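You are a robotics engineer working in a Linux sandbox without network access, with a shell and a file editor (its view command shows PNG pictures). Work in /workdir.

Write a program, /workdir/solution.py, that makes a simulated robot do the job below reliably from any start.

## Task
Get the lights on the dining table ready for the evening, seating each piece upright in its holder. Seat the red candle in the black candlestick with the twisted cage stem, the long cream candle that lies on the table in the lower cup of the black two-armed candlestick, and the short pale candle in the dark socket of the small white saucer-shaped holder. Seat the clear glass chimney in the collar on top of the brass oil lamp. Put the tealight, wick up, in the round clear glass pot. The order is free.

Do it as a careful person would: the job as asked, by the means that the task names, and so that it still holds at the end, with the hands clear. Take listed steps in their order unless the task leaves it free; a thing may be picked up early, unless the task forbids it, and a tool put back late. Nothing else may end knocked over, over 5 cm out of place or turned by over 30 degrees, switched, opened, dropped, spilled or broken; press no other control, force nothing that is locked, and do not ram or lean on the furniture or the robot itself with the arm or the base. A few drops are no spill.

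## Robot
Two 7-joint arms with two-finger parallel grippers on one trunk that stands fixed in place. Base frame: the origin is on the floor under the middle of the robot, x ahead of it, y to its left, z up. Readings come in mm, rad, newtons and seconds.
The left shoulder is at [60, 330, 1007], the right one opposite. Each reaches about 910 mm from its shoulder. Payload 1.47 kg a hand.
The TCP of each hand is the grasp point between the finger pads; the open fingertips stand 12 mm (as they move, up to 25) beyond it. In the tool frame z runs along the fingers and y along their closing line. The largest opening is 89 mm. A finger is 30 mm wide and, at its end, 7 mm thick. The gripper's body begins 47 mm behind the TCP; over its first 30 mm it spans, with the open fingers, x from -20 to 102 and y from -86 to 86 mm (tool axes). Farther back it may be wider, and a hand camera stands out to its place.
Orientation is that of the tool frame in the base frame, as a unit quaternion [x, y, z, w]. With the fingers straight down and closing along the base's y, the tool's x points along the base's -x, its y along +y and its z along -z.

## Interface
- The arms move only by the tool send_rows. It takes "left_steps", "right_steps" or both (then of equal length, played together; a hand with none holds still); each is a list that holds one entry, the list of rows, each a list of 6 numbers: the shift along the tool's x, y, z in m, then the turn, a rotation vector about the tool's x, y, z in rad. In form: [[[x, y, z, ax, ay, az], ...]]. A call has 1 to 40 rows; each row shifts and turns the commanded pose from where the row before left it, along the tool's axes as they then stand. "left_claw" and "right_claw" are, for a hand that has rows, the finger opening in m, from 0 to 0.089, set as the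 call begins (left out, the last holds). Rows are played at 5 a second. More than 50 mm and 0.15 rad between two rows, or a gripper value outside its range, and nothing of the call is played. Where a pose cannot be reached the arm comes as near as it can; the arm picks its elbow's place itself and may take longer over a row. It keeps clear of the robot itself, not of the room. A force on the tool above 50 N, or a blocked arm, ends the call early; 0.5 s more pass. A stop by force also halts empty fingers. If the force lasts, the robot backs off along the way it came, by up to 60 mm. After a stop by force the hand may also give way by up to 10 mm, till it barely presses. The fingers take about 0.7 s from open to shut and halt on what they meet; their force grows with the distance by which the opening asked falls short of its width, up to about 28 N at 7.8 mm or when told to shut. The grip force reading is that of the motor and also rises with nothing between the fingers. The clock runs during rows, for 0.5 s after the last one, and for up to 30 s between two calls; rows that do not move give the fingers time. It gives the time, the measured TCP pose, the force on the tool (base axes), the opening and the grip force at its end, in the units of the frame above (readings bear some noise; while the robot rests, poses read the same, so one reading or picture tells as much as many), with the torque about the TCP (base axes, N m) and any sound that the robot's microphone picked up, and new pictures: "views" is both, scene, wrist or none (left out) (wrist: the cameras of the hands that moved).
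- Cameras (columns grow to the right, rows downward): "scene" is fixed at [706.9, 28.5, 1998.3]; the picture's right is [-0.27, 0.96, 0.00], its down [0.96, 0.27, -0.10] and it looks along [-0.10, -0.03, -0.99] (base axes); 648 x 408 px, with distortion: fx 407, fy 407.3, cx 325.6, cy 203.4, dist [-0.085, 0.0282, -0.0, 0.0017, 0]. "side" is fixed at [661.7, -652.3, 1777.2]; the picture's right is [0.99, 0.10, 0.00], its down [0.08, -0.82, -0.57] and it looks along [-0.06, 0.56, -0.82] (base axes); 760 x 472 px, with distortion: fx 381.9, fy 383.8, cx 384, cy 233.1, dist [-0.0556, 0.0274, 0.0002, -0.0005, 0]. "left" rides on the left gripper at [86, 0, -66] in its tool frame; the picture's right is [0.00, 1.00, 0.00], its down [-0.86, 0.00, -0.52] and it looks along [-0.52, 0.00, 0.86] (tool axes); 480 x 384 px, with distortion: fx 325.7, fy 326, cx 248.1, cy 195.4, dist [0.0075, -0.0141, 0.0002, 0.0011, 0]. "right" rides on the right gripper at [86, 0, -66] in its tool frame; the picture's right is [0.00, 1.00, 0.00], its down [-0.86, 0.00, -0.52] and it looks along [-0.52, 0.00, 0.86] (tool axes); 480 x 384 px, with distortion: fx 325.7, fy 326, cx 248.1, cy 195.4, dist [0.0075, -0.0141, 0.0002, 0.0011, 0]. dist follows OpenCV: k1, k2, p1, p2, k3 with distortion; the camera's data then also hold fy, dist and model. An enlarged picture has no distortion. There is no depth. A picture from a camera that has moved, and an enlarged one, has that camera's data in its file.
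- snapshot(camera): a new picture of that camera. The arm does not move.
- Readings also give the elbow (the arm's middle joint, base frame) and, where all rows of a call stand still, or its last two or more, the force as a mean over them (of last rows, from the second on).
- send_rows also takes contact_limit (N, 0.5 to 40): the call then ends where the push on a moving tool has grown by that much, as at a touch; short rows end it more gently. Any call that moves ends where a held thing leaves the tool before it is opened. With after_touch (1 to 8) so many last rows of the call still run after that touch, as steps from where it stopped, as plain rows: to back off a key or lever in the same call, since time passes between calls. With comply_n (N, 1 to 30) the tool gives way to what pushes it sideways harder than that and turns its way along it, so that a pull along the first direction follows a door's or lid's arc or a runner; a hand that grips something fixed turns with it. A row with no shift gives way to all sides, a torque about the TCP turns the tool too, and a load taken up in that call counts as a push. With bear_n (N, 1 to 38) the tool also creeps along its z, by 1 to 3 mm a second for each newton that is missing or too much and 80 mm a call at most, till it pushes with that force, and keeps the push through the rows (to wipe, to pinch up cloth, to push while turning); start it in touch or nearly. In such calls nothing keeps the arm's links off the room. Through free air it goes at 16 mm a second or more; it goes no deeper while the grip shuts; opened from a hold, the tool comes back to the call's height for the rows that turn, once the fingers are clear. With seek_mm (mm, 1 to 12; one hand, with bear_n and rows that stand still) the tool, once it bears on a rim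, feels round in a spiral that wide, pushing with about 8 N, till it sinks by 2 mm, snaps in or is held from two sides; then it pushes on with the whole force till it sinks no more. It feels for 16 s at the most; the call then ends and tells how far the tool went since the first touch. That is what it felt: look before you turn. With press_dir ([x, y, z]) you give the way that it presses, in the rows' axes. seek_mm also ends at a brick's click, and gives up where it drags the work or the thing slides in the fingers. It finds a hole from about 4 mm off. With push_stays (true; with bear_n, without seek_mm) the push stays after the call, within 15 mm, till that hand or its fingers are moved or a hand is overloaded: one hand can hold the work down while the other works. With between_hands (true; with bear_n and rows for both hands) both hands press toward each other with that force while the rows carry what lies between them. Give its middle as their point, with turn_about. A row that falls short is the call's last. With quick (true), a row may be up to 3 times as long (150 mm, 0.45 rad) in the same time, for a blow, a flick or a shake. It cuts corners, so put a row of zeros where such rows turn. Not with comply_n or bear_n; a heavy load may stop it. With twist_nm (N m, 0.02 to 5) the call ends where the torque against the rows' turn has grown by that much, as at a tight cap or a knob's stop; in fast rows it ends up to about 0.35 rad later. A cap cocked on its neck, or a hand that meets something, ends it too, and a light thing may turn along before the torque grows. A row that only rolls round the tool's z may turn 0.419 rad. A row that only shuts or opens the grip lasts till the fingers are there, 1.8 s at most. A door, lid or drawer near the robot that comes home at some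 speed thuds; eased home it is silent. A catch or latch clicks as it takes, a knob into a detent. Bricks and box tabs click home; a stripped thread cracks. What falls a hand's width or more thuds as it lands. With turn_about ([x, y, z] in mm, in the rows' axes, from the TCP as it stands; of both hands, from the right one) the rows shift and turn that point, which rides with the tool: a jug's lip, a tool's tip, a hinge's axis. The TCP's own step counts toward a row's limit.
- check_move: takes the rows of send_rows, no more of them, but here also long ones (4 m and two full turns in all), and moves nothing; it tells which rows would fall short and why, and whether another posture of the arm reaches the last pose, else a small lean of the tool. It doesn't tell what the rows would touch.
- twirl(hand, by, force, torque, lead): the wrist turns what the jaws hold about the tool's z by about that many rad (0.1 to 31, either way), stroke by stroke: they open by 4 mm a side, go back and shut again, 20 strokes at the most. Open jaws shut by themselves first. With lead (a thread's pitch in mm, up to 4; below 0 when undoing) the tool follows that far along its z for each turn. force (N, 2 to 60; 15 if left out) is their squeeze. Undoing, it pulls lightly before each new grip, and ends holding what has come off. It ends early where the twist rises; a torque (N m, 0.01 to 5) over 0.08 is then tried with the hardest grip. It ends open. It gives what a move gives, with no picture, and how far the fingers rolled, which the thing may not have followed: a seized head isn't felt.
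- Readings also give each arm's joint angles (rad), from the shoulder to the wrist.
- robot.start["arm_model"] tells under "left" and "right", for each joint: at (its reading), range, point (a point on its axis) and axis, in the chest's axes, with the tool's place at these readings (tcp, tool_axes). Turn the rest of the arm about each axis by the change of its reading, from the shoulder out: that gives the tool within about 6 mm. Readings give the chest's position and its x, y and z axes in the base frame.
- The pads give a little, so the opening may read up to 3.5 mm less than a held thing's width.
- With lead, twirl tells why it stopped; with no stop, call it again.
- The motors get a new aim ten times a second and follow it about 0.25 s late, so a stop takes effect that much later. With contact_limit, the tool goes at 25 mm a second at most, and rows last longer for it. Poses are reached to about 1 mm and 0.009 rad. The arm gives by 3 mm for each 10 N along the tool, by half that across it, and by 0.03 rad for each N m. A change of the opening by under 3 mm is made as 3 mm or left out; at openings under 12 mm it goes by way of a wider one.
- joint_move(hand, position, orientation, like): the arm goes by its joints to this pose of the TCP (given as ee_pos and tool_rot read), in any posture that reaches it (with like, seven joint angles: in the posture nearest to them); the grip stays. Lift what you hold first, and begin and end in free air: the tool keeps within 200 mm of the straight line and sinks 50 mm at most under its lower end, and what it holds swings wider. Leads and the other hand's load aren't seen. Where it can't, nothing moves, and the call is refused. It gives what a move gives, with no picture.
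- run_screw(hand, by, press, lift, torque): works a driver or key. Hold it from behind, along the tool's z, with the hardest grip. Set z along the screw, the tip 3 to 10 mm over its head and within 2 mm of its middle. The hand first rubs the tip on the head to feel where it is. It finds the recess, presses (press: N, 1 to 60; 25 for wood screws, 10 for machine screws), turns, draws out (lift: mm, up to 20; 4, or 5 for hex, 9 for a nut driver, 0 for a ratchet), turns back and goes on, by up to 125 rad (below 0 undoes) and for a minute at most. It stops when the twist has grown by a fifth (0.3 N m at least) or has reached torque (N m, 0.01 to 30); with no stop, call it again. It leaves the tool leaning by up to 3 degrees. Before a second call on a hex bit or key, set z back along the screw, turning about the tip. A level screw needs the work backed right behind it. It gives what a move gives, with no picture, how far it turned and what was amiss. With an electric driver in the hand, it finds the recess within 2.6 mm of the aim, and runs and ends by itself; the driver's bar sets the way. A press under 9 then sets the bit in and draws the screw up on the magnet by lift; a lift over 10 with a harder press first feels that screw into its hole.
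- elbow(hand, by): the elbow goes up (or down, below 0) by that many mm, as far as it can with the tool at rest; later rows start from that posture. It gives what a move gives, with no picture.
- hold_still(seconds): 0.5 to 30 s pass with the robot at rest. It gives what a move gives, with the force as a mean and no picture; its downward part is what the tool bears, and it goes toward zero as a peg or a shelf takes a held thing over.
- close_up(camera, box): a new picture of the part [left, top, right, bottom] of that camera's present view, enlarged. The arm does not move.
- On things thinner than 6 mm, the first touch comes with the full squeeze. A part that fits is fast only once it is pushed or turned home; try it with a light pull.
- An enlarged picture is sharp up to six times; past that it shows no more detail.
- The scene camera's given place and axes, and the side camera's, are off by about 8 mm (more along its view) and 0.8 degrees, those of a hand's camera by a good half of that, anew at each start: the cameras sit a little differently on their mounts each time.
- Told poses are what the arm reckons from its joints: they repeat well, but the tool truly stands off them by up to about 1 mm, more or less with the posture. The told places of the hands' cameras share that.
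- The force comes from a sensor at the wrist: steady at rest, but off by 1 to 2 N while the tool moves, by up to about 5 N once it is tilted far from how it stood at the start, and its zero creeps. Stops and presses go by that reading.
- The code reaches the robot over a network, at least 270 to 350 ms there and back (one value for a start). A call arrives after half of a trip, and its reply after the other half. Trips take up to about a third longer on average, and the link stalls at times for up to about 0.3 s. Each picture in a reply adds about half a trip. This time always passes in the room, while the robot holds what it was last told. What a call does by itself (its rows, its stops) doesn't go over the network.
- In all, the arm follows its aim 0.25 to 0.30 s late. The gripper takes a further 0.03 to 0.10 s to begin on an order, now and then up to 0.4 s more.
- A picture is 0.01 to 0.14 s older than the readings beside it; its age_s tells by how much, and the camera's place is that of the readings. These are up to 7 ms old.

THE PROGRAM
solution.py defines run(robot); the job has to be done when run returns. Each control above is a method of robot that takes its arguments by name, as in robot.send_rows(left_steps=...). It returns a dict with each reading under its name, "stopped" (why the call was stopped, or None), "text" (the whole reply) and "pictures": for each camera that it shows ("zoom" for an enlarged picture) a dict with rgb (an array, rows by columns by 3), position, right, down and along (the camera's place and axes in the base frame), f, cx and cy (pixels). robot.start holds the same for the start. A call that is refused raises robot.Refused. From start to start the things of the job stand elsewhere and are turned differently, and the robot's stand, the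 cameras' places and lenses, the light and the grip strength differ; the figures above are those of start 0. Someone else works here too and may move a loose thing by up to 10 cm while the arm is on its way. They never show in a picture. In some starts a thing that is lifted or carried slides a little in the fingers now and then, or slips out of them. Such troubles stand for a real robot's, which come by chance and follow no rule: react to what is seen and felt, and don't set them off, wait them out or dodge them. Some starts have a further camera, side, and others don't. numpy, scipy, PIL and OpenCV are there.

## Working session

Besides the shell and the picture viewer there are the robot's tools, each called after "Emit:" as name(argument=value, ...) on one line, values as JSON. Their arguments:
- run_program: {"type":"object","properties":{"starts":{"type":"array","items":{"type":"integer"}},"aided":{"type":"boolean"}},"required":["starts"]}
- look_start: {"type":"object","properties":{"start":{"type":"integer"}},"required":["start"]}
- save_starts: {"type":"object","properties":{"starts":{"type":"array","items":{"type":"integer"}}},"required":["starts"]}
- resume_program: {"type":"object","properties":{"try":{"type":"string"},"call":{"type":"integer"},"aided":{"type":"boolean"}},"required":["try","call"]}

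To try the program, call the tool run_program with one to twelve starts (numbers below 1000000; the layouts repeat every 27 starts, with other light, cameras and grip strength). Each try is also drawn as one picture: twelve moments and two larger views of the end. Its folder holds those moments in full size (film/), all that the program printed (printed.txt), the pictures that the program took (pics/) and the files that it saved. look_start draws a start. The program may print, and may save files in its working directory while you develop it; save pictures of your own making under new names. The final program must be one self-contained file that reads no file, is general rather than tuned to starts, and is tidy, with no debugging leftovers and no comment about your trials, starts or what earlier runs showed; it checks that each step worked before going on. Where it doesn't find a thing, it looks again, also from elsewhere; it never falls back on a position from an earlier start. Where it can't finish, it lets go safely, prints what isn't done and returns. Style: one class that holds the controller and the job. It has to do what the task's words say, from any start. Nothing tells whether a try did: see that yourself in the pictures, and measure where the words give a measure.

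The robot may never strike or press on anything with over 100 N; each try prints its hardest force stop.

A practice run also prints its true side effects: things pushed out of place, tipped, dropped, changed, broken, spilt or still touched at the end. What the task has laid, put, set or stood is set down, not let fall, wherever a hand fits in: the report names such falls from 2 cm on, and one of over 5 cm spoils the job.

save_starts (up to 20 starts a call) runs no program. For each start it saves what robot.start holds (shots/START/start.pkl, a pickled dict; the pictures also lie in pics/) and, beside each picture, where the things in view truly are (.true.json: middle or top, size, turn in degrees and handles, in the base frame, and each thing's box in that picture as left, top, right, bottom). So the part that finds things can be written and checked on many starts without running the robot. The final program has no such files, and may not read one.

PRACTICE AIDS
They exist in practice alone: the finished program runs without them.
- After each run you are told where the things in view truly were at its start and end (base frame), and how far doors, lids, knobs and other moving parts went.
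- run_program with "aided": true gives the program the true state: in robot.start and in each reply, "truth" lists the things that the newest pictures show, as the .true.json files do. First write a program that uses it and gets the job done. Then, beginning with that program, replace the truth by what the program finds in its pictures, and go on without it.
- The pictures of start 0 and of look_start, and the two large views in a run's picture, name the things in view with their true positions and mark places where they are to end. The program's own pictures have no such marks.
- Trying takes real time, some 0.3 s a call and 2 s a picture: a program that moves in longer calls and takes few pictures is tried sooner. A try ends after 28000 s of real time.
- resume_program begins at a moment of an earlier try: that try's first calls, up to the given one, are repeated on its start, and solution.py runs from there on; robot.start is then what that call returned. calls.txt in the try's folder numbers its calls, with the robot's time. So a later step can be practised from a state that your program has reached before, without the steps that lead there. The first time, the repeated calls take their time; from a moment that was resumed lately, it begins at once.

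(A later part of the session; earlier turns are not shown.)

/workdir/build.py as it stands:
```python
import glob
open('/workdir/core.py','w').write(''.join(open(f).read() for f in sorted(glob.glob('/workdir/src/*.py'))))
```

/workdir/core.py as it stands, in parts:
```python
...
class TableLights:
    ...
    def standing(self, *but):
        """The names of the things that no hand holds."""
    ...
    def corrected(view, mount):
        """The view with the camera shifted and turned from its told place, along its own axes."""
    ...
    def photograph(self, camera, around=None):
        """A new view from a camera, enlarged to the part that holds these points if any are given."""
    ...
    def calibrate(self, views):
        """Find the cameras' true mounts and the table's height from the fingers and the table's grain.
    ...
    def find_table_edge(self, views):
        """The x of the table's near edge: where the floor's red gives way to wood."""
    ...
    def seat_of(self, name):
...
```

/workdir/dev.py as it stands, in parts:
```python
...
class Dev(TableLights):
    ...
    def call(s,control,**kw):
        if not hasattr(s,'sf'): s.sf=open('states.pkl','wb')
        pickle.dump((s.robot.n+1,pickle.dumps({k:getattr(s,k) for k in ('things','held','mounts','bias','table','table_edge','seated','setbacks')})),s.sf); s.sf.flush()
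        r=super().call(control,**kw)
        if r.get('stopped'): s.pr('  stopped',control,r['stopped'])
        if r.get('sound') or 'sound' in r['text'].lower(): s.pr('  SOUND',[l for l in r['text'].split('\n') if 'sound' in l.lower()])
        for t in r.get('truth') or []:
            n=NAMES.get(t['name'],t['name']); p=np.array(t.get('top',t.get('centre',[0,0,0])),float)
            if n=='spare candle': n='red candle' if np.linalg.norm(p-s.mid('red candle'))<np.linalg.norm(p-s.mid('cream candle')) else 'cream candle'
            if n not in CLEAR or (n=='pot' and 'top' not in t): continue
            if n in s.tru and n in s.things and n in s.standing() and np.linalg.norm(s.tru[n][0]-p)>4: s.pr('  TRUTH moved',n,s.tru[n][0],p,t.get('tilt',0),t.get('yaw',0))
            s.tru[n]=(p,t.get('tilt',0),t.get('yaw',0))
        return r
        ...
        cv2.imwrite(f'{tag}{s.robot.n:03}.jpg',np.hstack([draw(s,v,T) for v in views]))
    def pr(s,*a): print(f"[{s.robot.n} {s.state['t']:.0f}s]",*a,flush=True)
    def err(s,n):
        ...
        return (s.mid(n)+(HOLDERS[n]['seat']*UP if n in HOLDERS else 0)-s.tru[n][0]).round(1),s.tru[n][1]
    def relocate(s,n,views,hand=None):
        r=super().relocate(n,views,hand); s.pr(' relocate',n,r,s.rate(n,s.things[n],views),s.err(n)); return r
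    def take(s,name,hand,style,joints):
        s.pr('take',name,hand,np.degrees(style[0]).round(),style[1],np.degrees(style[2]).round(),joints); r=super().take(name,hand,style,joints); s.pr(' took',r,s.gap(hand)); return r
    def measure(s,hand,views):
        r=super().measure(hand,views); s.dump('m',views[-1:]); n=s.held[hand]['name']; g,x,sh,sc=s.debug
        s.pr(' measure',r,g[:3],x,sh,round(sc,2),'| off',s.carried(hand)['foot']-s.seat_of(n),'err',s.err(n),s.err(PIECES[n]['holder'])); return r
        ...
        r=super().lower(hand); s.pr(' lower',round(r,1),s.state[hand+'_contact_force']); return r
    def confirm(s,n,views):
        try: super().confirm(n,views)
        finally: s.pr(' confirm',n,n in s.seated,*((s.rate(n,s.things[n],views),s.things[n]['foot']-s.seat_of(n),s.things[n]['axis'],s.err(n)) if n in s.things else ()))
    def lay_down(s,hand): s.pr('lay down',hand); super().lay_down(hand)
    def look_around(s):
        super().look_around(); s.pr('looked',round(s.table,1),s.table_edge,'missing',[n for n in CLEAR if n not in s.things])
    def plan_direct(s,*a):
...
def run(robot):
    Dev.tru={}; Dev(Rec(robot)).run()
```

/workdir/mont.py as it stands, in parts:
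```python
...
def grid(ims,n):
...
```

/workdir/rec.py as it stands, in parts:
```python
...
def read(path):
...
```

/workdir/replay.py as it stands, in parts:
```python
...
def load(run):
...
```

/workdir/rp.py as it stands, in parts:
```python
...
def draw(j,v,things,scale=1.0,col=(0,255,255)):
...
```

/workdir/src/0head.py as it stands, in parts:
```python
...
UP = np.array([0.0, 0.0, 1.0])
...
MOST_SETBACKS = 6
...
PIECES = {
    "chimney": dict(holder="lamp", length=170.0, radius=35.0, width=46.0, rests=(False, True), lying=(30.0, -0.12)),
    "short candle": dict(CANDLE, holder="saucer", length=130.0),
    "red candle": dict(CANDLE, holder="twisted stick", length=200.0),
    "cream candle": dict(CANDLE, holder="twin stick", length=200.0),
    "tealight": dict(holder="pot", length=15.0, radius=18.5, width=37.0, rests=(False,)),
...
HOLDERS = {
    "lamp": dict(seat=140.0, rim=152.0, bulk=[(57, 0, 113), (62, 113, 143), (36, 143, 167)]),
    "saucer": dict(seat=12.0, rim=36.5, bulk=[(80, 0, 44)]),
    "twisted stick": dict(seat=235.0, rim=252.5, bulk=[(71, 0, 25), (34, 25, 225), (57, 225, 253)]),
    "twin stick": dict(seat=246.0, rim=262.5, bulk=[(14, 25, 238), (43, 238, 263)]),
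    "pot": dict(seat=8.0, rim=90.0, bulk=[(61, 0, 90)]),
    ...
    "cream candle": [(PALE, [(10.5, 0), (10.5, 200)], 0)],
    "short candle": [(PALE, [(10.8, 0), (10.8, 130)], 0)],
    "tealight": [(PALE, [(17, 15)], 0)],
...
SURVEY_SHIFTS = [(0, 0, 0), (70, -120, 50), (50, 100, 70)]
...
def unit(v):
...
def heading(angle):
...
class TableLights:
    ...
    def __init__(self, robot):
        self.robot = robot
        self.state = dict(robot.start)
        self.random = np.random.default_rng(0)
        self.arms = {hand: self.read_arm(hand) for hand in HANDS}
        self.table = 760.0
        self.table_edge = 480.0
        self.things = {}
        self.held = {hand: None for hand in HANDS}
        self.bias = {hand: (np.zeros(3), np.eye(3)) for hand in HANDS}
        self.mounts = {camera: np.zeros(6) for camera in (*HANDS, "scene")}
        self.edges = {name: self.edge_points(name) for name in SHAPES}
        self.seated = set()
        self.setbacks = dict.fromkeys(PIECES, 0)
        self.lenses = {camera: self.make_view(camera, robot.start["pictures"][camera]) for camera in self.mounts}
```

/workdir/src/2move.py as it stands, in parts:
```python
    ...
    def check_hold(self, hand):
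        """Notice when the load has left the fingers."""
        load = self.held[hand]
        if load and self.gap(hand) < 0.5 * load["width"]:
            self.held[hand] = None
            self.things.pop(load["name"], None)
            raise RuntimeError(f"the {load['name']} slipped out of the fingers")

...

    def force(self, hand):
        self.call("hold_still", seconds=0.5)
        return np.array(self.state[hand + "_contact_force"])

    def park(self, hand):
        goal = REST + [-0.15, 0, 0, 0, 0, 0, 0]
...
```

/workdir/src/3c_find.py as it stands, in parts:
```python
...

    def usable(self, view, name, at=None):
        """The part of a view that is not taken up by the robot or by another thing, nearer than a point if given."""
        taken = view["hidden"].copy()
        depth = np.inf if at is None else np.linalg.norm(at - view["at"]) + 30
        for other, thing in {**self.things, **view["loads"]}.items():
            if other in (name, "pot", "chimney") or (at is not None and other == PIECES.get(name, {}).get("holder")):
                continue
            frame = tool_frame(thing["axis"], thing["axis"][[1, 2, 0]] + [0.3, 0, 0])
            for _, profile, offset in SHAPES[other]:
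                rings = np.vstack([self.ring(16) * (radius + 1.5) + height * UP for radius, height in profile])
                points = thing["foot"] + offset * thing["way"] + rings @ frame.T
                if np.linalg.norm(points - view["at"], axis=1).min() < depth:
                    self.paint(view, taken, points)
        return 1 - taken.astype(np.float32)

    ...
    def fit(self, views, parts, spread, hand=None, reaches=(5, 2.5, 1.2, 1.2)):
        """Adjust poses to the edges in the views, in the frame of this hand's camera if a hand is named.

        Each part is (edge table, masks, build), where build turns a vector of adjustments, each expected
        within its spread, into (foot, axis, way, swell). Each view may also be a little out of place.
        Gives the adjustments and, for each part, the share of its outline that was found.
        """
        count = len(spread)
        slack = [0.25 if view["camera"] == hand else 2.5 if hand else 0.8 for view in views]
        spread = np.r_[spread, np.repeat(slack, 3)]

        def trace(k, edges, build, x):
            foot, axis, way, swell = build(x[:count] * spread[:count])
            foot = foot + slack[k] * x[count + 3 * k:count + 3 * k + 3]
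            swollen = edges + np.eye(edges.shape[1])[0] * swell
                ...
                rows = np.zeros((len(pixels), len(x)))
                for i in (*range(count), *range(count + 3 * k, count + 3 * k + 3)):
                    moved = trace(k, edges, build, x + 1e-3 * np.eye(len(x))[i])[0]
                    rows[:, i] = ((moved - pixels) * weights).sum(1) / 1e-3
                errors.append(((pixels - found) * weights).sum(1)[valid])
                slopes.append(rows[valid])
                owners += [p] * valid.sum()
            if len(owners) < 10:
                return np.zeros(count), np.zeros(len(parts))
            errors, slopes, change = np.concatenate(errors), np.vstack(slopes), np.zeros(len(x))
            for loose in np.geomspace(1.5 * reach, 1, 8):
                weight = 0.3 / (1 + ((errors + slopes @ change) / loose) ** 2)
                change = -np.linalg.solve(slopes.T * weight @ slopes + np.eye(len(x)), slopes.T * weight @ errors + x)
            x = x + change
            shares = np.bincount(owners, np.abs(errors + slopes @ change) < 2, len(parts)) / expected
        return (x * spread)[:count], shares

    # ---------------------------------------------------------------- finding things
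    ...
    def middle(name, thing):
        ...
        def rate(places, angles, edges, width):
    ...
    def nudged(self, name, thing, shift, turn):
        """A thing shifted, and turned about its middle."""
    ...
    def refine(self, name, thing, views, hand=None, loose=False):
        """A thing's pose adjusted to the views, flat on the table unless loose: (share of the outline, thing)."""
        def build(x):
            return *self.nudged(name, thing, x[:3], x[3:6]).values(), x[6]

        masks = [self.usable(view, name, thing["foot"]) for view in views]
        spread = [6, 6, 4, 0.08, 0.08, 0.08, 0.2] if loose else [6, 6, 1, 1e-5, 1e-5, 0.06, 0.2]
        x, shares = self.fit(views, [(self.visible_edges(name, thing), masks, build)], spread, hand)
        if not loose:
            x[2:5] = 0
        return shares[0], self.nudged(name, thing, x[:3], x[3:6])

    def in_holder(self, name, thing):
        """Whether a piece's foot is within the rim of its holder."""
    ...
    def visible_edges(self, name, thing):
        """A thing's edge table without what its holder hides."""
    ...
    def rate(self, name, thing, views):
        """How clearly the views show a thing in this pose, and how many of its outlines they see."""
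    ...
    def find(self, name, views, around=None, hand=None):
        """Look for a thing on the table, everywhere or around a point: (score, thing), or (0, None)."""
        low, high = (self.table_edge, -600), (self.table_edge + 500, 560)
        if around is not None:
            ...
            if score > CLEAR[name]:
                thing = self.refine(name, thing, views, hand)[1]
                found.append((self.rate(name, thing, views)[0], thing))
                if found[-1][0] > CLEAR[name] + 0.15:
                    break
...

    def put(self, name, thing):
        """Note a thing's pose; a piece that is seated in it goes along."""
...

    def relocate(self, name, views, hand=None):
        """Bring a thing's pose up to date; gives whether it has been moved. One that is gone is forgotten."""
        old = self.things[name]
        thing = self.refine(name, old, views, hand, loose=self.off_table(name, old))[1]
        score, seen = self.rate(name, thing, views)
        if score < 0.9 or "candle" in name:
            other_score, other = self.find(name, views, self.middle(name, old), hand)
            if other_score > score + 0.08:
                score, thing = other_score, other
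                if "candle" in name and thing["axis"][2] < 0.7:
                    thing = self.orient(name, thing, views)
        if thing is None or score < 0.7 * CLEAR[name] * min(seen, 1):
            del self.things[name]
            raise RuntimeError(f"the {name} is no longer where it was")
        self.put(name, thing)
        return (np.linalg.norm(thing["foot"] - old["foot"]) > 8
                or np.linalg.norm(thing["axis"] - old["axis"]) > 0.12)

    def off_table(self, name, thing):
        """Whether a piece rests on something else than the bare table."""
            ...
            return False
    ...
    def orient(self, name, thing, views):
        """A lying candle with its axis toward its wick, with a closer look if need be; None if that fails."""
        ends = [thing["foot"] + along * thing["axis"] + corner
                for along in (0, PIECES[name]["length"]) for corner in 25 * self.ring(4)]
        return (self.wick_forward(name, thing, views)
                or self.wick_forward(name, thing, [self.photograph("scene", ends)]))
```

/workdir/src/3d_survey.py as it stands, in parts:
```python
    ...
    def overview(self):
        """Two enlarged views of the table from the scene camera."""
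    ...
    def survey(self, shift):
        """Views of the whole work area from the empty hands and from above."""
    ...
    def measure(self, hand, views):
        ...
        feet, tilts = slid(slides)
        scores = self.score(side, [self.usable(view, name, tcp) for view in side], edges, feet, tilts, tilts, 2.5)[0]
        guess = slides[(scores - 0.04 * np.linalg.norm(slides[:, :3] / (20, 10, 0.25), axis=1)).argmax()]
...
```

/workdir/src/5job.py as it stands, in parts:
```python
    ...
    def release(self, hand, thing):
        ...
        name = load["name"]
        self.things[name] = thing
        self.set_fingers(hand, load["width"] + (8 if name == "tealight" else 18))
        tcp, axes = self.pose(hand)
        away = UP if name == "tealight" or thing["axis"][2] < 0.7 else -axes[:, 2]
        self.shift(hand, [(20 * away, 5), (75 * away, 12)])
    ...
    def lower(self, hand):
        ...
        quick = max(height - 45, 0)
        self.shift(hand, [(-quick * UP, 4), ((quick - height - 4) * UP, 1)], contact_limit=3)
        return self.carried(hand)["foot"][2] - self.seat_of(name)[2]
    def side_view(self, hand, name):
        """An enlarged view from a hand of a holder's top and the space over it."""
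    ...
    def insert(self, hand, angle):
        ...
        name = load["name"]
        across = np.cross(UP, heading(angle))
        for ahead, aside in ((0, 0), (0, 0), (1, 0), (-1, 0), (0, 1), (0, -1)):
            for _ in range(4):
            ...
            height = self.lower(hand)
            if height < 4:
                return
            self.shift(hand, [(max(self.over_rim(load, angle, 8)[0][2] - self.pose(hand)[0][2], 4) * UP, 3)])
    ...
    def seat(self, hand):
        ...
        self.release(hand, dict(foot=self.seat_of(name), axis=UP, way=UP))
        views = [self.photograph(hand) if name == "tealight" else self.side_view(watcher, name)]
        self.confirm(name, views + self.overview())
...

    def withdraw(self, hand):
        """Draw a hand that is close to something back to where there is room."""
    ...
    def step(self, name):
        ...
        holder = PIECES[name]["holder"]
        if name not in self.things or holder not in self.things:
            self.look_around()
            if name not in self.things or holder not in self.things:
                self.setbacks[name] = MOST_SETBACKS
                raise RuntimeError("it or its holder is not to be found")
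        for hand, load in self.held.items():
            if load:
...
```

```bash
cd /workdir && python3 - <<'E'
import re
def sub(f,a,b,n=1):
    s=open('src/'+f).read(); assert s.count(a)>=1,(f,a); open('src/'+f,'w').write(s.replace(a,b)) 
sub('0head.py','[(10.8, 0), (10.8, 130)]','[(10.8, 0.5), (10.8, 123), (8, 130)]')
sub('0head.py','''        self.seated = set()
''','''        self.seated = set()
        self.doubted = set(CLEAR)
''')
sub('3c_find.py','''        Gives the adjustments and, for each part, the share of its outline that was found.
''','''        Gives the adjustments, for each part the share of its outline that was found, and the views put right.
''')
sub('3c_find.py','''                return np.zeros(count), np.zeros(len(parts))
''','''                return np.zeros(count), np.zeros(len(parts)), views
''')
sub('3c_find.py','''        return (x * spread)[:count], shares
''','''        x = x * spread
        return x[:count], shares, [dict(view, at=view["at"] - shift)
                                   for view, shift in zip(views, x[count:].reshape(-1, 3))]
''')
sub('3c_find.py','''flat on the table unless loose: (share of the outline, thing)."""''','''flat on the table unless loose: (score, outlines seen, thing)."""''')
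sub('3c_find.py','''        x, shares = self.fit(views, [(self.visible_edges(name, thing), masks, build)], spread, hand)
        if not loose:
            x[2:5] = 0
        return shares[0], self.nudged(name, thing, x[:3], x[3:6])
''','''        x, _, views = self.fit(views, [(self.visible_edges(name, thing), masks, build)], spread, hand)
        rating = self.rate(name, self.nudged(name, thing, x[:3], x[3:6]), views)
        if not loose:
            x[2:5] = 0
        return *rating, self.nudged(name, thing, x[:3], x[3:6])
''')
sub('3c_find.py','''                thing = self.refine(name, thing, views, hand)[1]
                found.append((self.rate(name, thing, views)[0], thing))
''','''                found.append(self.refine(name, thing, views, hand)[::2])
''')
s=open('src/3c_find.py').read()
a=s.index('    def relocate'); b=s.index('    def off_table')
s=s[:a]+'''    def relocate(self, name, views, hand=None):
        """Bring a thing's pose up to date; gives whether it has been moved."""
        old = self.things[name]
        score, seen, thing = self.refine(name, old, views, hand, loose=self.off_table(name, old))
        if score < 0.9 or "candle" in name:
            other_score, other = self.find(name, views, self.middle(name, old), hand)
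            if other_score > score + 0.08:
                score, thing = other_score, self.orient(name, other, views)
        if thing is None or score < 0.5 * CLEAR[name] * min(seen, 1):
            self.doubted.add(name)
            raise RuntimeError(f"the {name} is no longer where it was")
        self.put(name, thing)
        return (np.linalg.norm(thing["foot"] - old["foot"]) > 8
                or np.linalg.norm(thing["axis"] - old["axis"]) > 0.12)

'''+s[b:]
s=s.replace('''        """A lying candle with its axis toward its wick, with a closer look if need be; None if that fails."""
''','''        """A lying candle with its axis toward its wick, with a closer look if need be; None if that fails."""
        if not thing or "candle" not in name or thing["axis"][2] > 0.7:
            return thing
''')
s=s.replace('''        self.things[name] = thing

    def relocate''','''        self.things[name] = thing
        self.doubted.discard(name)

    def relocate''')
open('src/3c_find.py','w').write(s)

s=open('src/3d_survey.py').read()
a=s.index('    def look_around'); b=s.index('    def measure')
s=s[:a]+'''    def look_around(self, wanted):
        """Survey the table, from other places again while one of these things is not found."""
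        for shift in SURVEY_SHIFTS:
            views = self.survey(shift)
            if not self.things:
                views = self.calibrate(views)
                self.table_edge = self.find_table_edge(views)
            self.watch(views)
            for name in (name for name in CLEAR if name in self.doubted):
                thing = self.find_in_holder(name, views) or self.orient(name, self.find(name, views)[1], views)
                if thing:
                    self.put(name, thing)
                    self.judge(name)
            if self.doubted.isdisjoint(wanted):
                break

    def find_in_holder(self, name, views, hand=None):
        """A piece's pose in its holder, or None if the views do not show it there."""
        if PIECES.get(name, {}).get("holder") not in self.things:
            return None
        seat, length = self.seat_of(name), PIECES[name]["length"]
        steps = np.array(list(product(np.arange(-33, 34, 3.0), repeat=2))) @ np.eye(3)[:2]
        feet, axes = np.tile(seat, (len(steps), 1)), unit(UP + steps * 1.5 / length * (name != "tealight"))
        if name == "tealight":
            feet += steps
        guess = dict(foot=seat, axis=UP, way=UP)
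        masks = [self.usable(view, name, seat) for view in views]
        scores = self.score(views, masks, self.visible_edges(name, guess), feet, axes, axes, 4)[0]
        best = (scores - 0.5 * np.hypot(*axes[:, :2].T)).argmax()
        score, seen, thing = self.refine(name, dict(guess, foot=feet[best], axis=axes[best]), views, hand, loose=True)
        self.debug = score, seen, thing
        return thing if score > 0.6 * CLEAR[name] and seen > 0.5 and self.in_holder(name, thing) else None

    def judge(self, name):
        """Count a piece as seated only while it is known to stand upright in its holder."""
        thing = self.things[name]
        if self.in_holder(name, thing) and thing["axis"][2] > np.cos(np.radians(15 if name == "tealight" else 6)):
            self.seated.add(name)
        else:
            self.seated.discard(name)

    def watch(self, views):
        """Follow up any thing that the views show to have left its place."""
        for name in self.standing(*self.seated, *self.doubted):
            score, seen = self.rate(name, self.things[name], views)
            if seen > 0.5 and score < 0.7 * CLEAR[name]:
                other_score, other = self.find(name, views, self.middle(name, self.things[name]))
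                if other_score > score + 0.25 and (other := self.orient(name, other, views)):
                    self.put(name, other)

'''+s[b:]
s=s.replace('x, shares = self.fit(','x, shares, _ = self.fit(')
open('src/3d_survey.py','w').write(s)

sub('2move.py','''            self.things.pop(load["name"], None)
''','''            self.things.pop(load["name"])
            self.doubted.add(load["name"])
''')
sub('2move.py','''    def force(self, hand):
        self.call("hold_still", seconds=0.5)
        return np.array(self.state[hand + "_contact_force"])

''','')
sub('5job.py','''((quick - height - 4) * UP, 1)], contact_limit=3)''','''((quick - height - 9) * UP, 1.5)], contact_limit=3)''')
sub('5job.py','''            if height < 4:
''','''            if height < 0.55 * (holder["rim"] - holder["seat"]):
''')
sub('5job.py','''        across = np.cross(UP, heading(angle))
''','''        holder, across = HOLDERS[PIECES[name]["holder"]], np.cross(UP, heading(angle))
''')
s=open('src/5job.py').read()
a=s.index('        views = [self.photograph(hand) if'); b=s.index('    def withdraw')
s=s[:a]+'''        others = self.overview() if name == "tealight" else [self.side_view(watcher, name)]
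        self.confirm(name, [self.photograph(hand), *others], hand)

    def confirm(self, name, views, hand):
        """See that a piece stands upright in its holder."""
        thing = self.find_in_holder(name, views, hand)
        if not thing:
            self.doubted.add(name)
            raise RuntimeError(f"the {name} is not seen in its holder")
        self.put(name, thing)
        self.judge(name)
        if name not in self.seated:
            raise RuntimeError(f"the {name} leans in its holder")

'''+s[b:]
s=s.replace('''        if name not in self.things or holder not in self.things:
            self.look_around()
            if name not in self.things or holder not in self.things:
                self.setbacks[name] = MOST_SETBACKS
                raise RuntimeError("it or its holder is not to be found")
''','''        if self.doubted & {name, holder}:
            self.look_around({name, holder})
            if self.doubted & {name, holder}:
                self.setbacks[name] = MOST_SETBACKS
                raise RuntimeError("it or its holder is not to be found")
            return
''').replace('self.look_around()','self.look_around(CLEAR)')
open('src/5job.py','w').write(s)

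s=open('dev.py').read()
a=s.index('    def confirm'); b=s.index('    def lay_down')
s=s[:a]+'''    def find_in_holder(s,n,views,hand=None):
        s.debug=None; r=super().find_in_holder(n,views,hand)
        if s.debug and (r or hand): sc,seen,t=s.debug; s.pr(' in_holder',n,bool(r),round(sc,2),round(seen,1),t['foot']-s.seat_of(n),t['axis'][:2],s.tru.get(n))
        return r
'''+s[b:]
s=s.replace("def look_around(s):\n        super().look_around();","def look_around(s,w):\n        super().look_around(w);").replace("[n for n in CLEAR if n not in s.things]","s.doubted").replace("'seated','setbacks'","'seated','setbacks','doubted'")
s=s.replace("r=super().relocate(n,views,hand); s.pr(' relocate',n,r,s.rate(n,s.things[n],views),s.err(n)); return r","r=super().relocate(n,views,hand); s.pr(' relocate',n,r,np.array(s.refine(n,s.things[n],views,hand)[:2]),s.err(n)); return r")
s=s.replace("and n in s.standing() and","and n in s.standing() and s.state['t']>s.t0+.5 and").replace("    tru={}\n","    tru={}; t0=0\n").replace("super().look_around(w);","super().look_around(w); s.t0=s.t0 or s.state['t'];")
open('dev.py','w').write(s)
E
python3 build.py; cat > t10.py <<'E'
from replay import *
from rp import *
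L,at,view=load('013_start0')
for n,i,vs,h in(('chimney',63,(61,),'left'),('short candle',98,(96,),'left'),('red candle',215,(213,),'left'),('tealight',0,(),'')):
    if not vs: continue
    j=at(i); V=[view(k) for k in vs]; j.find_in_holder(n,V,h); print(n,j.debug)
for vs in ((104,106,108,110,112,117,119,121,123,125,128,129),(132,134,136,138,140,144,146,148,150)):
  j=at(vs[-1]); V=[view(k) for k in vs]
  for n in PIECES: r=j.find_in_holder(n,V); print(n,bool(r),j.debug)
j=at(226); print(j.refine('cream candle',j.things['cream candle'],[view(226)],'right'))
j=at(224); print(j.refine('cream candle',j.things['cream candle'],[view(k) for k in (224,222,223)],'right'))
E
python3 t10.py
```

```text
chimney (np.float64(0.4592175395400436), np.float64(1.0), {'foot': array([743.6 ,   0.59, 900.05]), 'axis': array([-0.06, -0.05,  1.  ]), 'way': array([-0.06, -0.05,  1.  ])})
short candle (np.float64(0.9652527840932209), np.float64(1.0), {'foot': array([709.86, 238.92, 771.75]), 'axis': array([-0.08, -0.05,  1.  ]), 'way': array([ 0.02, -0.01,  1.  ])})
red candle (np.float64(0.987045889099439), np.float64(1.0), {'foot': array([860.75, 301.43, 992.82]), 'axis': array([-0.02, -0.05,  1.  ]), 'way': array([ 0.  , -0.01,  1.  ])})
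chimney True (np.float64(0.4065868567572078), np.float64(3.1451612903225805), {'foot': array([743.34,  -0.19, 900.26]), 'axis': array([ 0.  , -0.01,  1.  ]), 'way': array([-0.02, -0.01,  1.  ])})
short candle False (np.float64(0.3970942401885987), np.float64(7.0), {'foot': array([711.4, 240.4, 770.6]), 'axis': array([-0., -0.,  1.]), 'way': array([-0., -0.,  1.])})
red candle False (np.float64(-0.009733515900450868), np.float64(1.6041666666666667), {'foot': array([861.77, 300.91, 993.38]), 'axis': array([0., 0., 1.]), 'way': array([0., 0., 1.])})
cream candle False (np.float64(0.04709134844482922), np.float64(2.5416666666666665), {'foot': array([ 837.2 ,  120.72, 1003.89]), 'axis': array([ 0.22, -0.09,  0.97]), 'way': array([-0.02, -0.  ,  1.  ])})
tealight False (np.float64(0.09968449214032589), np.float64(6.55), {'foot': array([ 875.13, -293.76,  766.86]), 'axis': array([0.01, 0.02, 1.  ]), 'way': array([0.01, 0.02, 1.  ])})
chimney True (np.float64(0.36642057918077076), np.float64(4.205882352941177), {'foot': array([739.87,  -0.81, 902.96]), 'axis': array([-0.02, -0.  ,  1.  ]), 'way': array([ 0.01, -0.  ,  1.  ])})
short candle False (np.float64(0.40737402115339116), np.float64(5.0625), {'foot': array([710.08, 240.29, 771.87]), 'axis': array([ 0., -0.,  1.]), 'way': array([ 0., -0.,  1.])})
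red candle False (np.float64(-0.00031994106559405565), np.float64(0.7291666666666666), {'foot': array([861.77, 300.91, 993.38]), 'axis': array([0., 0., 1.]), 'way': array([0., 0., 1.])})
cream candle False (np.float64(0.10322420795758565), np.float64(2.0), {'foot': array([ 835.93,  118.21, 1004.38]), 'axis': array([ 0.13, -0.22,  0.97]), 'way': array([0., 0., 1.])})
tealight False (np.float64(0.11619408361373412), np.float64(4.65), {'foot': array([ 849.34, -298.06,  766.38]), 'axis': array([-0.01,  0.02,  1.  ]), 'way': array([-0.01,  0.02,  1.  ])})
(np.float64(0.31478750109672543), np.float64(1.0), {'foot': array([ 659.01, -200.74,  769.38]), 'axis': array([0., 1., 0.]), 'way': array([0., 1., 0.])})
(np.float64(0.7726114688381072), np.float64(1.9375), {'foot': array([ 659.21, -200.6 ,  769.38]), 'axis': array([0., 1., 0.]), 'way': array([0., 1., 0.])})
```

```bash
cd /workdir && python3 - <<'E'
def sub(f,a,b):
    s=open(f).read(); assert s.count(a)>=1,(f,a); open(f,'w').write(s.replace(a,b)) 
sub('src/3c_find.py','score < 0.5 * CLEAR[name] * min(seen, 1)','score < 0.22 * min(seen, 1)')
sub('src/3d_survey.py','score > 0.6 * CLEAR[name] and seen','score > 0.27 and seen')
sub('dev.py','''    def pr(s,*a): print(f"[{s.robot.n} {s.state['t']:.0f}s]",*a,flush=True)''','''    def pr(s,*a): print(f"[{s.robot.n} {s.state['t']:.0f}s]",*a,flush=True,file=s.out)
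    out=None
    def step(s,name):
        try: return super().step(name)
        except RuntimeError as e: s.pr('!!',name,e); raise''')
sub('dev.py',"Dev.tru={}; Dev(Rec","Dev.tru={}; Dev.out=open('dev.txt','w'); Dev(Rec")
sub('dev.py',"s.pr('  stopped',control,r['stopped'])","s.pr('  stopped',control,r['stopped'][:75])")
sub('replay.py',"'seated','setbacks'","'seated','setbacks','doubted'")
E
python3 build.py; cat solution.py
```

```text
import sys; sys.path.insert(0,'/workdir')
from dev import run
```

Emit:
run_program(starts=[0,1,2,3], aided=true)

```text
start 0: the program ran to its end; ended at 614 s after 354 calls; force stops 0; side effects: none; picture: runs/014_start0/film.png
truly, at the start (base frame, mm): spare candle middle [580.0, -20.0, 770.0], turned 180.0 degrees; twisted candlestick socket top [860.0, 300.0, 995.0], turned 180.0 degrees; spare candle middle [660.0, -100.0, 770.0], turned 180.0 degrees; twin candlestick low socket top [834.0, 118.0, 1006.0], turned 180.0 degrees; candle middle [590.0, 345.0, 770.0], turned 180.0 degrees; chamberstick socket top [710.0, 240.0, 772.0], turned 120.0 degrees; lamp chimney middle [647.0, 130.0, 845.0], turned -56.0 degrees; lamp gallery top [740.0, 0.0, 900.0], turned 180.0 degrees; tealight middle [764.0, -450.0, 767.0], turned 3.0 degrees; glass pot top [862.0, -274.0, 768.0], turned 130.0 degrees
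truly, at the end (base frame, mm): spare candle middle [579.0, 147.0, 770.0], turned 180.0 degrees; twisted candlestick socket top [860.0, 300.0, 995.0], turned 180.0 degrees; spare candle middle [620.0, -101.0, 770.0], turned 180.0 degrees; twin candlestick low socket top [834.0, 118.0, 1006.0], turned 180.0 degrees; candle middle [710.0, 240.0, 837.0], turned 34.0 degrees; chamberstick socket top [710.0, 240.0, 772.0], turned 120.0 degrees; lamp chimney middle [740.0, 1.0, 985.0], turned -28.0 degrees; lamp gallery top [740.0, 0.0, 900.0], turned 180.0 degrees; tealight middle [872.0, -273.0, 775.0], turned 17.0 degrees; glass pot top [861.0, -274.0, 768.0], turned 130.0 degrees
truly, parts that move: lamp wick wheel turns from 0 (shut) to 90 (open) degrees: 0 at the start, 0 to 0 on the way, 0 at the end
Not done: ['red candle', 'cream candle']

start 1: the program ran to its end; ended at 598 s after 322 calls; force stops 0; side effects: none; picture: runs/014_start1/film.png
truly, at the start (base frame, mm): spare candle middle [580.0, 30.0, 770.0], turned 180.0 degrees; twisted candlestick socket top [860.0, 350.0, 995.0], turned 180.0 degrees; spare candle middle [660.0, -50.0, 770.0], turned 180.0 degrees; twin candlestick low socket top [834.0, 168.0, 1006.0], turned 180.0 degrees; candle middle [590.0, 395.0, 770.0], turned 180.0 degrees; chamberstick socket top [710.0, 290.0, 772.0], turned 120.0 degrees; lamp chimney middle [586.0, 191.0, 845.0], turned 98.0 degrees; lamp gallery top [740.0, 50.0, 900.0], turned 180.0 degrees; tealight middle [574.0, -297.0, 767.0], turned 124.0 degrees; glass pot top [871.0, -251.0, 768.0], turned 97.0 degrees
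truly, at the end (base frame, mm): spare candle middle [581.0, 188.0, 770.0], turned -180.0 degrees; twisted candlestick socket top [860.0, 350.0, 995.0], turned 180.0 degrees; spare candle middle [621.0, -60.0, 770.0], turned 180.0 degrees; twin candlestick low socket top [834.0, 168.0, 1006.0], turned 180.0 degrees; candle middle [711.0, 290.0, 837.0], turned 38.0 degrees; chamberstick socket top [710.0, 290.0, 772.0], turned 120.0 degrees; lamp chimney middle [587.0, 317.0, 845.0], turned 90.0 degrees; lamp gallery top [740.0, 50.0, 900.0], turned 180.0 degrees; tealight middle [879.0, -240.0, 775.0], turned 65.0 degrees; glass pot top [871.0, -251.0, 768.0], turned 97.0 degrees
truly, parts that move: lamp wick wheel turns from 0 (shut) to 90 (open) degrees: 0 at the start, 0 to 0 on the way, 0 at the end
Not done: ['red candle', 'cream candle']

start 2: the program ran to its end; ended at 572 s after 305 calls; force stops 0; side effects: none; picture: runs/014_start2/film.png
truly, at the start (base frame, mm): spare candle middle [580.0, -20.0, 770.0], turned 180.0 degrees; twisted candlestick socket top [860.0, 300.0, 995.0], turned 180.0 degrees; spare candle middle [660.0, -100.0, 770.0], turned 180.0 degrees; twin candlestick low socket top [834.0, 118.0, 1006.0], turned 180.0 degrees; candle middle [590.0, 345.0, 770.0], turned 180.0 degrees; chamberstick socket top [710.0, 240.0, 772.0], turned 120.0 degrees; lamp chimney middle [693.0, 115.0, 845.0], turned -134.0 degrees; lamp gallery top [740.0, 0.0, 900.0], turned 180.0 degrees; tealight middle [599.0, -286.0, 767.0], turned 178.0 degrees; glass pot top [801.0, -354.0, 768.0], turned 9.0 degrees
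truly, at the end (base frame, mm): spare candle middle [581.0, 139.0, 770.0], turned -180.0 degrees; twisted candlestick socket top [860.0, 300.0, 995.0], turned 180.0 degrees; spare candle middle [834.0, 118.0, 1106.0], turned 112.0 degrees; twin candlestick low socket top [834.0, 118.0, 1006.0], turned 180.0 degrees; candle middle [710.0, 239.0, 837.0], turned 34.0 degrees; chamberstick socket top [710.0, 240.0, 772.0], turned 120.0 degrees; lamp chimney middle [693.0, 115.0, 845.0], turned -134.0 degrees; lamp gallery top [740.0, 0.0, 900.0], turned 180.0 degrees; tealight middle [807.0, -355.0, 775.0], turned -135.0 degrees; glass pot top [801.0, -354.0, 768.0], turned 9.0 degrees
truly, parts that move: lamp wick wheel turns from 0 (shut) to 90 (open) degrees: 0 at the start, 0 to 0 on the way, 0 at the end
cream candle: the cream candle is no longer where it was
Not done: ['red candle']

start 3: the program ran to its end; ended at 604 s after 344 calls; force stops 0; side effects: none; picture: runs/014_start3/film.png
truly, at the start (base frame, mm): spare candle middle [630.0, 30.0, 770.0], turned 180.0 degrees; twisted candlestick socket top [910.0, 350.0, 995.0], turned 180.0 degrees; spare candle middle [710.0, -50.0, 770.0], turned 180.0 degrees; twin candlestick low socket top [884.0, 167.0, 1006.0], turned 180.0 degrees; candle middle [640.0, 395.0, 770.0], turned 180.0 degrees; chamberstick socket top [760.0, 290.0, 772.0], turned 120.0 degrees; lamp chimney middle [722.0, 174.0, 845.0], turned 99.0 degrees; lamp gallery top [790.0, 50.0, 900.0], turned 180.0 degrees; tealight middle [857.0, -319.0, 767.0], turned -141.0 degrees; glass pot top [860.0, -210.0, 768.0], turned 179.0 degrees
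truly, at the end (base frame, mm): spare candle middle [631.0, 179.0, 770.0], turned 180.0 degrees; twisted candlestick socket top [910.0, 350.0, 995.0], turned 180.0 degrees; spare candle middle [884.0, 167.0, 1106.0], turned 95.0 degrees; twin candlestick low socket top [884.0, 167.0, 1006.0], turned 180.0 degrees; candle middle [761.0, 290.0, 837.0], turned 31.0 degrees; chamberstick socket top [760.0, 290.0, 772.0], turned 120.0 degrees; lamp chimney middle [722.0, 174.0, 845.0], turned 99.0 degrees; lamp gallery top [790.0, 50.0, 900.0], turned 180.0 degrees; tealight middle [863.0, -203.0, 775.0], turned -168.0 degrees; glass pot top [860.0, -210.0, 768.0], turned 179.0 degrees
truly, parts that move: lamp wick wheel turns from 0 (shut) to 90 (open) degrees: 0 at the start, 0 to 0 on the way, 0 at the end
chimney: the chimney is no longer where it was
cream candle: the cream candle is no longer where it was
Not done: ['red candle']
```

```bash
cd /workdir; cut -c1-190 runs/014_start0/dev.txt | head -70; echo; grep -h "in_holder\|!!" runs/014_start[123]/dev.txt | cut -c1-170
```

```text
[30 48s]  in_holder chimney True 0.34 3.2 [-0.51 -2.06 -0.25] [-0.09  0.12] (array([647., 130., 845.]), 0, -56.0)
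[30 48s] looked 758.6 514.0 missing set()
[32 48s] direct chimney (np.float64(0.85), 'right')
[32 48s] take chimney right 42.0 120 60.0 [0.33 0.53 0.11 1.47 0.63 0.52 1.99]
[37 84s]  relocate chimney True [0.96 1.89] (array([-0.2, -2.2, -1.4]), 0)
[37 84s]  took False 67.9
[39 84s] direct chimney (np.float64(1.0), 'left')
[40 90s] take chimney left 42.0 120 -75.0 [-0.06  0.46  0.21  1.87  1.07  0.78  1.17]
[45 94s]  relocate chimney False [0.88 2.3 ] (array([ 0.8, -0.8, -1.4]), 0)
[47 99s]  relocate chimney False [0.5  0.86] (array([ 0.5, -2.2, -1.4]), 0)
[51 110s]  took True 45.5
[56 113s]  relocate lamp False [0.65 2.35] (array([ 0.7,  0.4, -1.4]), 0)
[60 122s]  measure True [ 0. -3. -0.] [ 0.21  0.4  -0.02  0.03  0.    0.03 -0.58 -1.37  1.21  0.03] [0.54 0.37] 0.43 | off [ 1.56  1.61 39.11] err (array([ 0.5,  0.7, -2.1]), 1) (array([ 0.1
[63 125s]  measure True [ 0.  0. -0.] [-1.98  1.56  0.02 -0.01 -0.    0.23  1.17  0.61 -0.13 -0.  ] [0.51 0.33] 0.48 | off [-1.29 -0.18 28.7 ] err (array([0.9, 0.2, 0.4]), 1) (array([ 1.3, -
[65 133s]   stopped send_rows stopped in row 22 (left hand): the force on the tool changed by as much as 
[65 133s]  lower 0.7 [-0.2, -0.2, 1.0]
[70 139s]  in_holder chimney True 0.7 1.9 [-0.1   0.12  0.62] [-0.03  0.04] (array([740.,   1., 985.]), 0, -28.0)
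[72 139s] direct short candle (np.float64(1.64), 'left')
[73 144s] take short candle left 28.0 75 0.0 [-0.37  0.54  0.15  1.87  0.51  0.91 -2.15]
[78 151s]  relocate short candle False [1.  1.7] (array([ 0.7, -0.8, -0.4]), 90)
[80 156s]  relocate short candle False [1. 1.] (array([ 0.7, -0.6, -0.4]), 90)
[84 166s]  took True 22.0
[89 172s]  relocate saucer False [0.96 2.61] (array([ 2.2, -0.9, -1.4]), 0)
[94 185s]  measure True [ 0.  0. -0.] [-0.85  0.63 -0.   -0.06 -0.    0.17 -0.16  0.33  0.69 -0.03] [0.64 0.65] 0.91 | off [-0.12 -1.32 53.09] err (array([ 1.2, -0.4, -0.6]), 0) (array([ 2.1
[97 188s]  measure True [ 3.  0. -0.] [-2.94  0.18 -0.    0.03  0.    0.06  0.08 -0.26  1.19  0.01] [0.74 0.7 ] 0.88 | off [ 0.54  0.93 30.37] err (array([ 1.5, -0.1, -0.2]), 0) (array([ 2.2
[99 196s]   stopped send_rows stopped in row 26 (left hand): the force on the tool changed by as much as 
[99 196s]  lower -0.6 [0.0, 0.5, 0.2]
[104 202s]  in_holder short candle True 0.88 2.0 [-0.64  1.81 -1.98] [-0. -0.] (array([710., 240., 837.]), 0, 34.0)
[106 202s] direct red candle None
[106 202s] relay (np.float64(4.82), 'right')
[107 208s] take red candle right -20.0 100.0 0.0 [0.38 0.59 0.08 1.82 0.47 0.63 1.65]
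[113 216s]  relocate red candle False [0.99 1.69] (array([-0.8, -3. , -0.4]), 90)
[115 221s]  relocate red candle False [0.99 0.75] (array([-0.8, -6.5, -0.4]), 90)
[119 229s]  took True 22.0
[119 229s] lay down right
[122 237s]   stopped send_rows stopped in row 16 (right hand): the force on the tool changed by as much as
[127 242s] direct red candle None
[127 242s] relay (np.float64(3.49), 'right')
[127 242s] take red candle right -20.0 70.0 0.0 [0.54 0.78 0.12 1.51 0.32 0.67 1.95]
[132 247s]  relocate red candle False [0.91 1.88] (array([-0.6, -5.9, -0.4]), 90)
[134 252s]  relocate red candle False [0.82 1.  ] (array([-0.9, -7.8, -0.4]), 90)
[138 260s]  took True 22.0
[138 260s] lay down right
[140 266s]   stopped send_rows stopped in row 17 (right hand): the force on the tool changed by as much as
[145 272s] direct red candle None
[145 272s] relay (np.float64(3.42), 'right')
[145 272s] take red candle right -20.0 70.0 0.0 [0.54 0.78 0.12 1.51 0.32 0.67 1.95]
[150 276s]  relocate red candle False [0.9  1.88] (array([-0.8, -6.9, -0.4]), 90)
[152 281s]  relocate red candle False [0.82 1.  ] (array([-0.7, -9.2, -0.4]), 90)
[156 289s]  took True 22.0
[156 289s] lay down right
[158 295s]   stopped send_rows stopped in row 16 (right hand): the force on the tool changed by as much as
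[163 301s] direct red candle None
[163 301s] relay (np.float64(3.43), 'right')
[163 301s] take red candle right -20.0 70.0 0.0 [0.54 0.78 0.12 1.51 0.32 0.67 1.95]
[168 305s]  relocate red candle False [0.9  1.88] (array([-0.8, -6.6, -0.4]), 90)
[170 310s]  relocate red candle False [0.81 1.  ] (array([-0.9, -8.9, -0.4]), 90)
[174 318s]  took True 22.0
[174 318s] lay down right
[176 324s]   stopped send_rows stopped in row 17 (right hand): the force on the tool changed by as much as
[181 329s] direct red candle None
[181 329s] relay (np.float64(3.49), 'right')
[181 329s] take red candle right -20.0 70.0 0.0 [0.54 0.78 0.12 1.51 0.32 0.67 1.95]
[186 333s]  relocate red candle False [0.92 1.88] (array([-0.6, -6.2, -0.4]), 90)
[188 338s]  relocate red candle False [0.81 1.  ] (array([-0.7, -8.7, -0.4]), 90)
[192 347s]  took True 22.0
[192 347s] lay down right
[194 353s]   stopped send_rows stopped in row 17 (right hand): the force on the tool changed by as much as
[199 358s] direct red candle None
[199 358s] relay (np.float64(3.49), 'right')

[30 52s]  in_holder chimney True 0.33 3.2 [ 0.41 -0.72 -0.63] [-0.    0.09] (array([586., 191., 845.]), 0, 98.0)
[73 166s]  in_holder short candle True 0.9 2.0 [-0.07  1.52 -1.39] [-0.  0.] (array([711., 290., 837.]), 0, 38.0)
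[321 594s]  in_holder tealight True 0.99 3.0 [ 8.67 11.14 -1.86] [-0.02  0.02] (array([ 879., -240.,  775.]), 0, 65.0)
[30 51s]  in_holder chimney True 0.34 3.3 [ 0.04  3.06 -3.41] [-0.02 -0.03] (array([693., 115., 845.]), 0, -134.0)
[63 141s]  in_holder short candle True 0.78 2.0 [-0.33  0.3  -1.02] [0. 0.] (array([710., 239., 837.]), 0, 34.0)
[185 352s] !! cream candle the cream candle is no longer where it was
[265 503s]  in_holder cream candle True 0.91 2.0 [ 1.1   0.27 -4.98] [0. 0.] (array([ 834.,  118., 1106.]), 0, 112.0)
[304 567s]  in_holder tealight True 0.96 1.0 [ 6.99 -1.31 -0.86] [-0.02 -0.01] (array([ 807., -355.,  775.]), 0, -135.0)
[30 48s]  in_holder chimney True 0.28 3.5 [-0.02  4.15 -0.8 ] [-0.02 -0.1 ] (array([722., 174., 845.]), 0, 99.0)
[39 92s] !! chimney the chimney is no longer where it was
[69 142s]  in_holder chimney True 0.34 3.5 [-0.09  3.52  1.49] [-0.01 -0.09] (array([722., 174., 845.]), 0, 99.0)
[108 205s]  in_holder short candle True 0.82 2.0 [-0.92  1.93 -1.71] [0. 0.] (array([761., 290., 837.]), 0, 31.0)
[250 438s] !! cream candle the cream candle is no longer where it was
[313 550s]  in_holder cream candle True 0.79 2.0 [-1.33 -0.13 -4.71] [ 0. -0.] (array([ 884.,  167., 1106.]), 0, 95.0)
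[343 599s]  in_holder tealight True 0.98 1.0 [ 3.27  8.08 -2.21] [-0.02  0.01] (array([ 863., -203.,  775.]), 0, -168.0)
```

```bash
cd /workdir && python3 - <<'E'
def sub(f,a,b):
    s=open(f).read(); assert s.count(a)>=1,(f,a); open(f,'w').write(s.replace(a,b)) 
sub('src/3c_find.py','''    def usable(self, view, name, at=None):
''','''    def usable(self, view, name, at=None, behind=None):
''')
sub('src/3c_find.py','''if other in (name, "pot", "chimney") or (at is not None and other == PIECES.get(name, {}).get("holder")):''','''if other in (name, behind, "pot", "chimney"):''')
sub('src/3d_survey.py','self.usable(view, name, tcp)','self.usable(view, name, tcp, holder)')
sub('src/3d_survey.py','''        scores = self.score(side, [self.usable(view, name, tcp, holder) for view in side], edges, feet, tilts, tilts, 2.5)[0]
''','''        masks = [self.usable(view, name, tcp, holder) for view in side]
        scores = self.score(side, masks, edges, feet, tilts, tilts, 2.5)[0]
''')
E
python3 build.py; cat > t10.py <<'E'
from replay import *
from rp import *
def show(j,V,h=None,names=PIECES):
    for n in names: r=j.find_in_holder(n,V,h); sc,seen,t=j.debug; print('  ',n,bool(r),round(sc,2),round(seen,1),t['foot']-j.seat_of(n),t['axis'][:2])
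import replay
replay.KEYS
L,at,view=load('013_start0')
for vs in ((104,106,108,110,112,117,119,121,123,125,128,129),(132,134,136,138,140,144,146,148,150),(229+k for k in range(0,0))):
  vs=list(vs)
  if vs: j=at(vs[-1]); show(j,[view(k) for k in vs],names=['chimney','short candle'])
for r in ('014_start0','014_start1','014_start2','014_start3'):
    L,at,view=load(r); j=at(31); vs=[i for i in range(1,31) if L[i][0] in('snapshot','close_up')]
    V=[j.corrected(v,j.mounts[v['camera']]) for v in map(view,vs)]; print(r); show(j,V,names=['chimney','short candle'])
L,at,view=load('014_start0')
for n,i in(('chimney',70),('short candle',104)): 
    j=at(i); V=[view(i),view(i-1)]; show(j,V,'left',[n])
j=at(70); V=[view(70),view(69)];j.things['chimney']=j.find_in_holder('chimney',V,'left'); cv2.imwrite('v/m.png',grid([draw(j,v,j.things,1.5) for v in V],2))
E
python3 t10.py
```

```text
   chimney True 0.49 1.5 [ 2.58 -0.27  0.88] [-0.  0.]
   short candle True 1.0 2.2 [ 2.83  0.48 -2.13] [-0.03  0.01]
   chimney True 0.35 3.3 [-2.76  0.07 -0.68] [ 0.15 -0.04]
   short candle True 0.88 1.2 [-4.78  3.21 -0.8 ] [ 0.03 -0.02]
014_start0
   chimney False 0.18 1.8 [-2.   -0.82 -1.93] [ 0.13 -0.18]
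   short candle False 0.14 1.9 [0. 0. 0.] [-0.07  0.  ]
014_start1
   chimney False 0.19 2.5 [ 3.44  8.86 -1.54] [ 0.19 -0.19]
   short candle False 0.12 1.9 [0. 0. 0.] [-0.07 -0.1 ]
014_start2
   chimney False 0.24 1.7 [-1.57  0.67  1.49] [ 0.07 -0.19]
   short candle False 0.08 2.0 [0. 0. 0.] [-0.07  0.  ]
014_start3
   chimney False 0.22 1.8 [-2.51 -1.91  1.49] [ 0.03 -0.27]
   short candle False 0.08 3.3 [0. 0. 0.] [0.07 0.03]
   chimney True 0.69 1.8 [ 1.06 -1.1   1.05] [-0.04  0.06]
   short candle True 0.88 1.9 [-0.56  1.7  -2.02] [-0.  0.]
```

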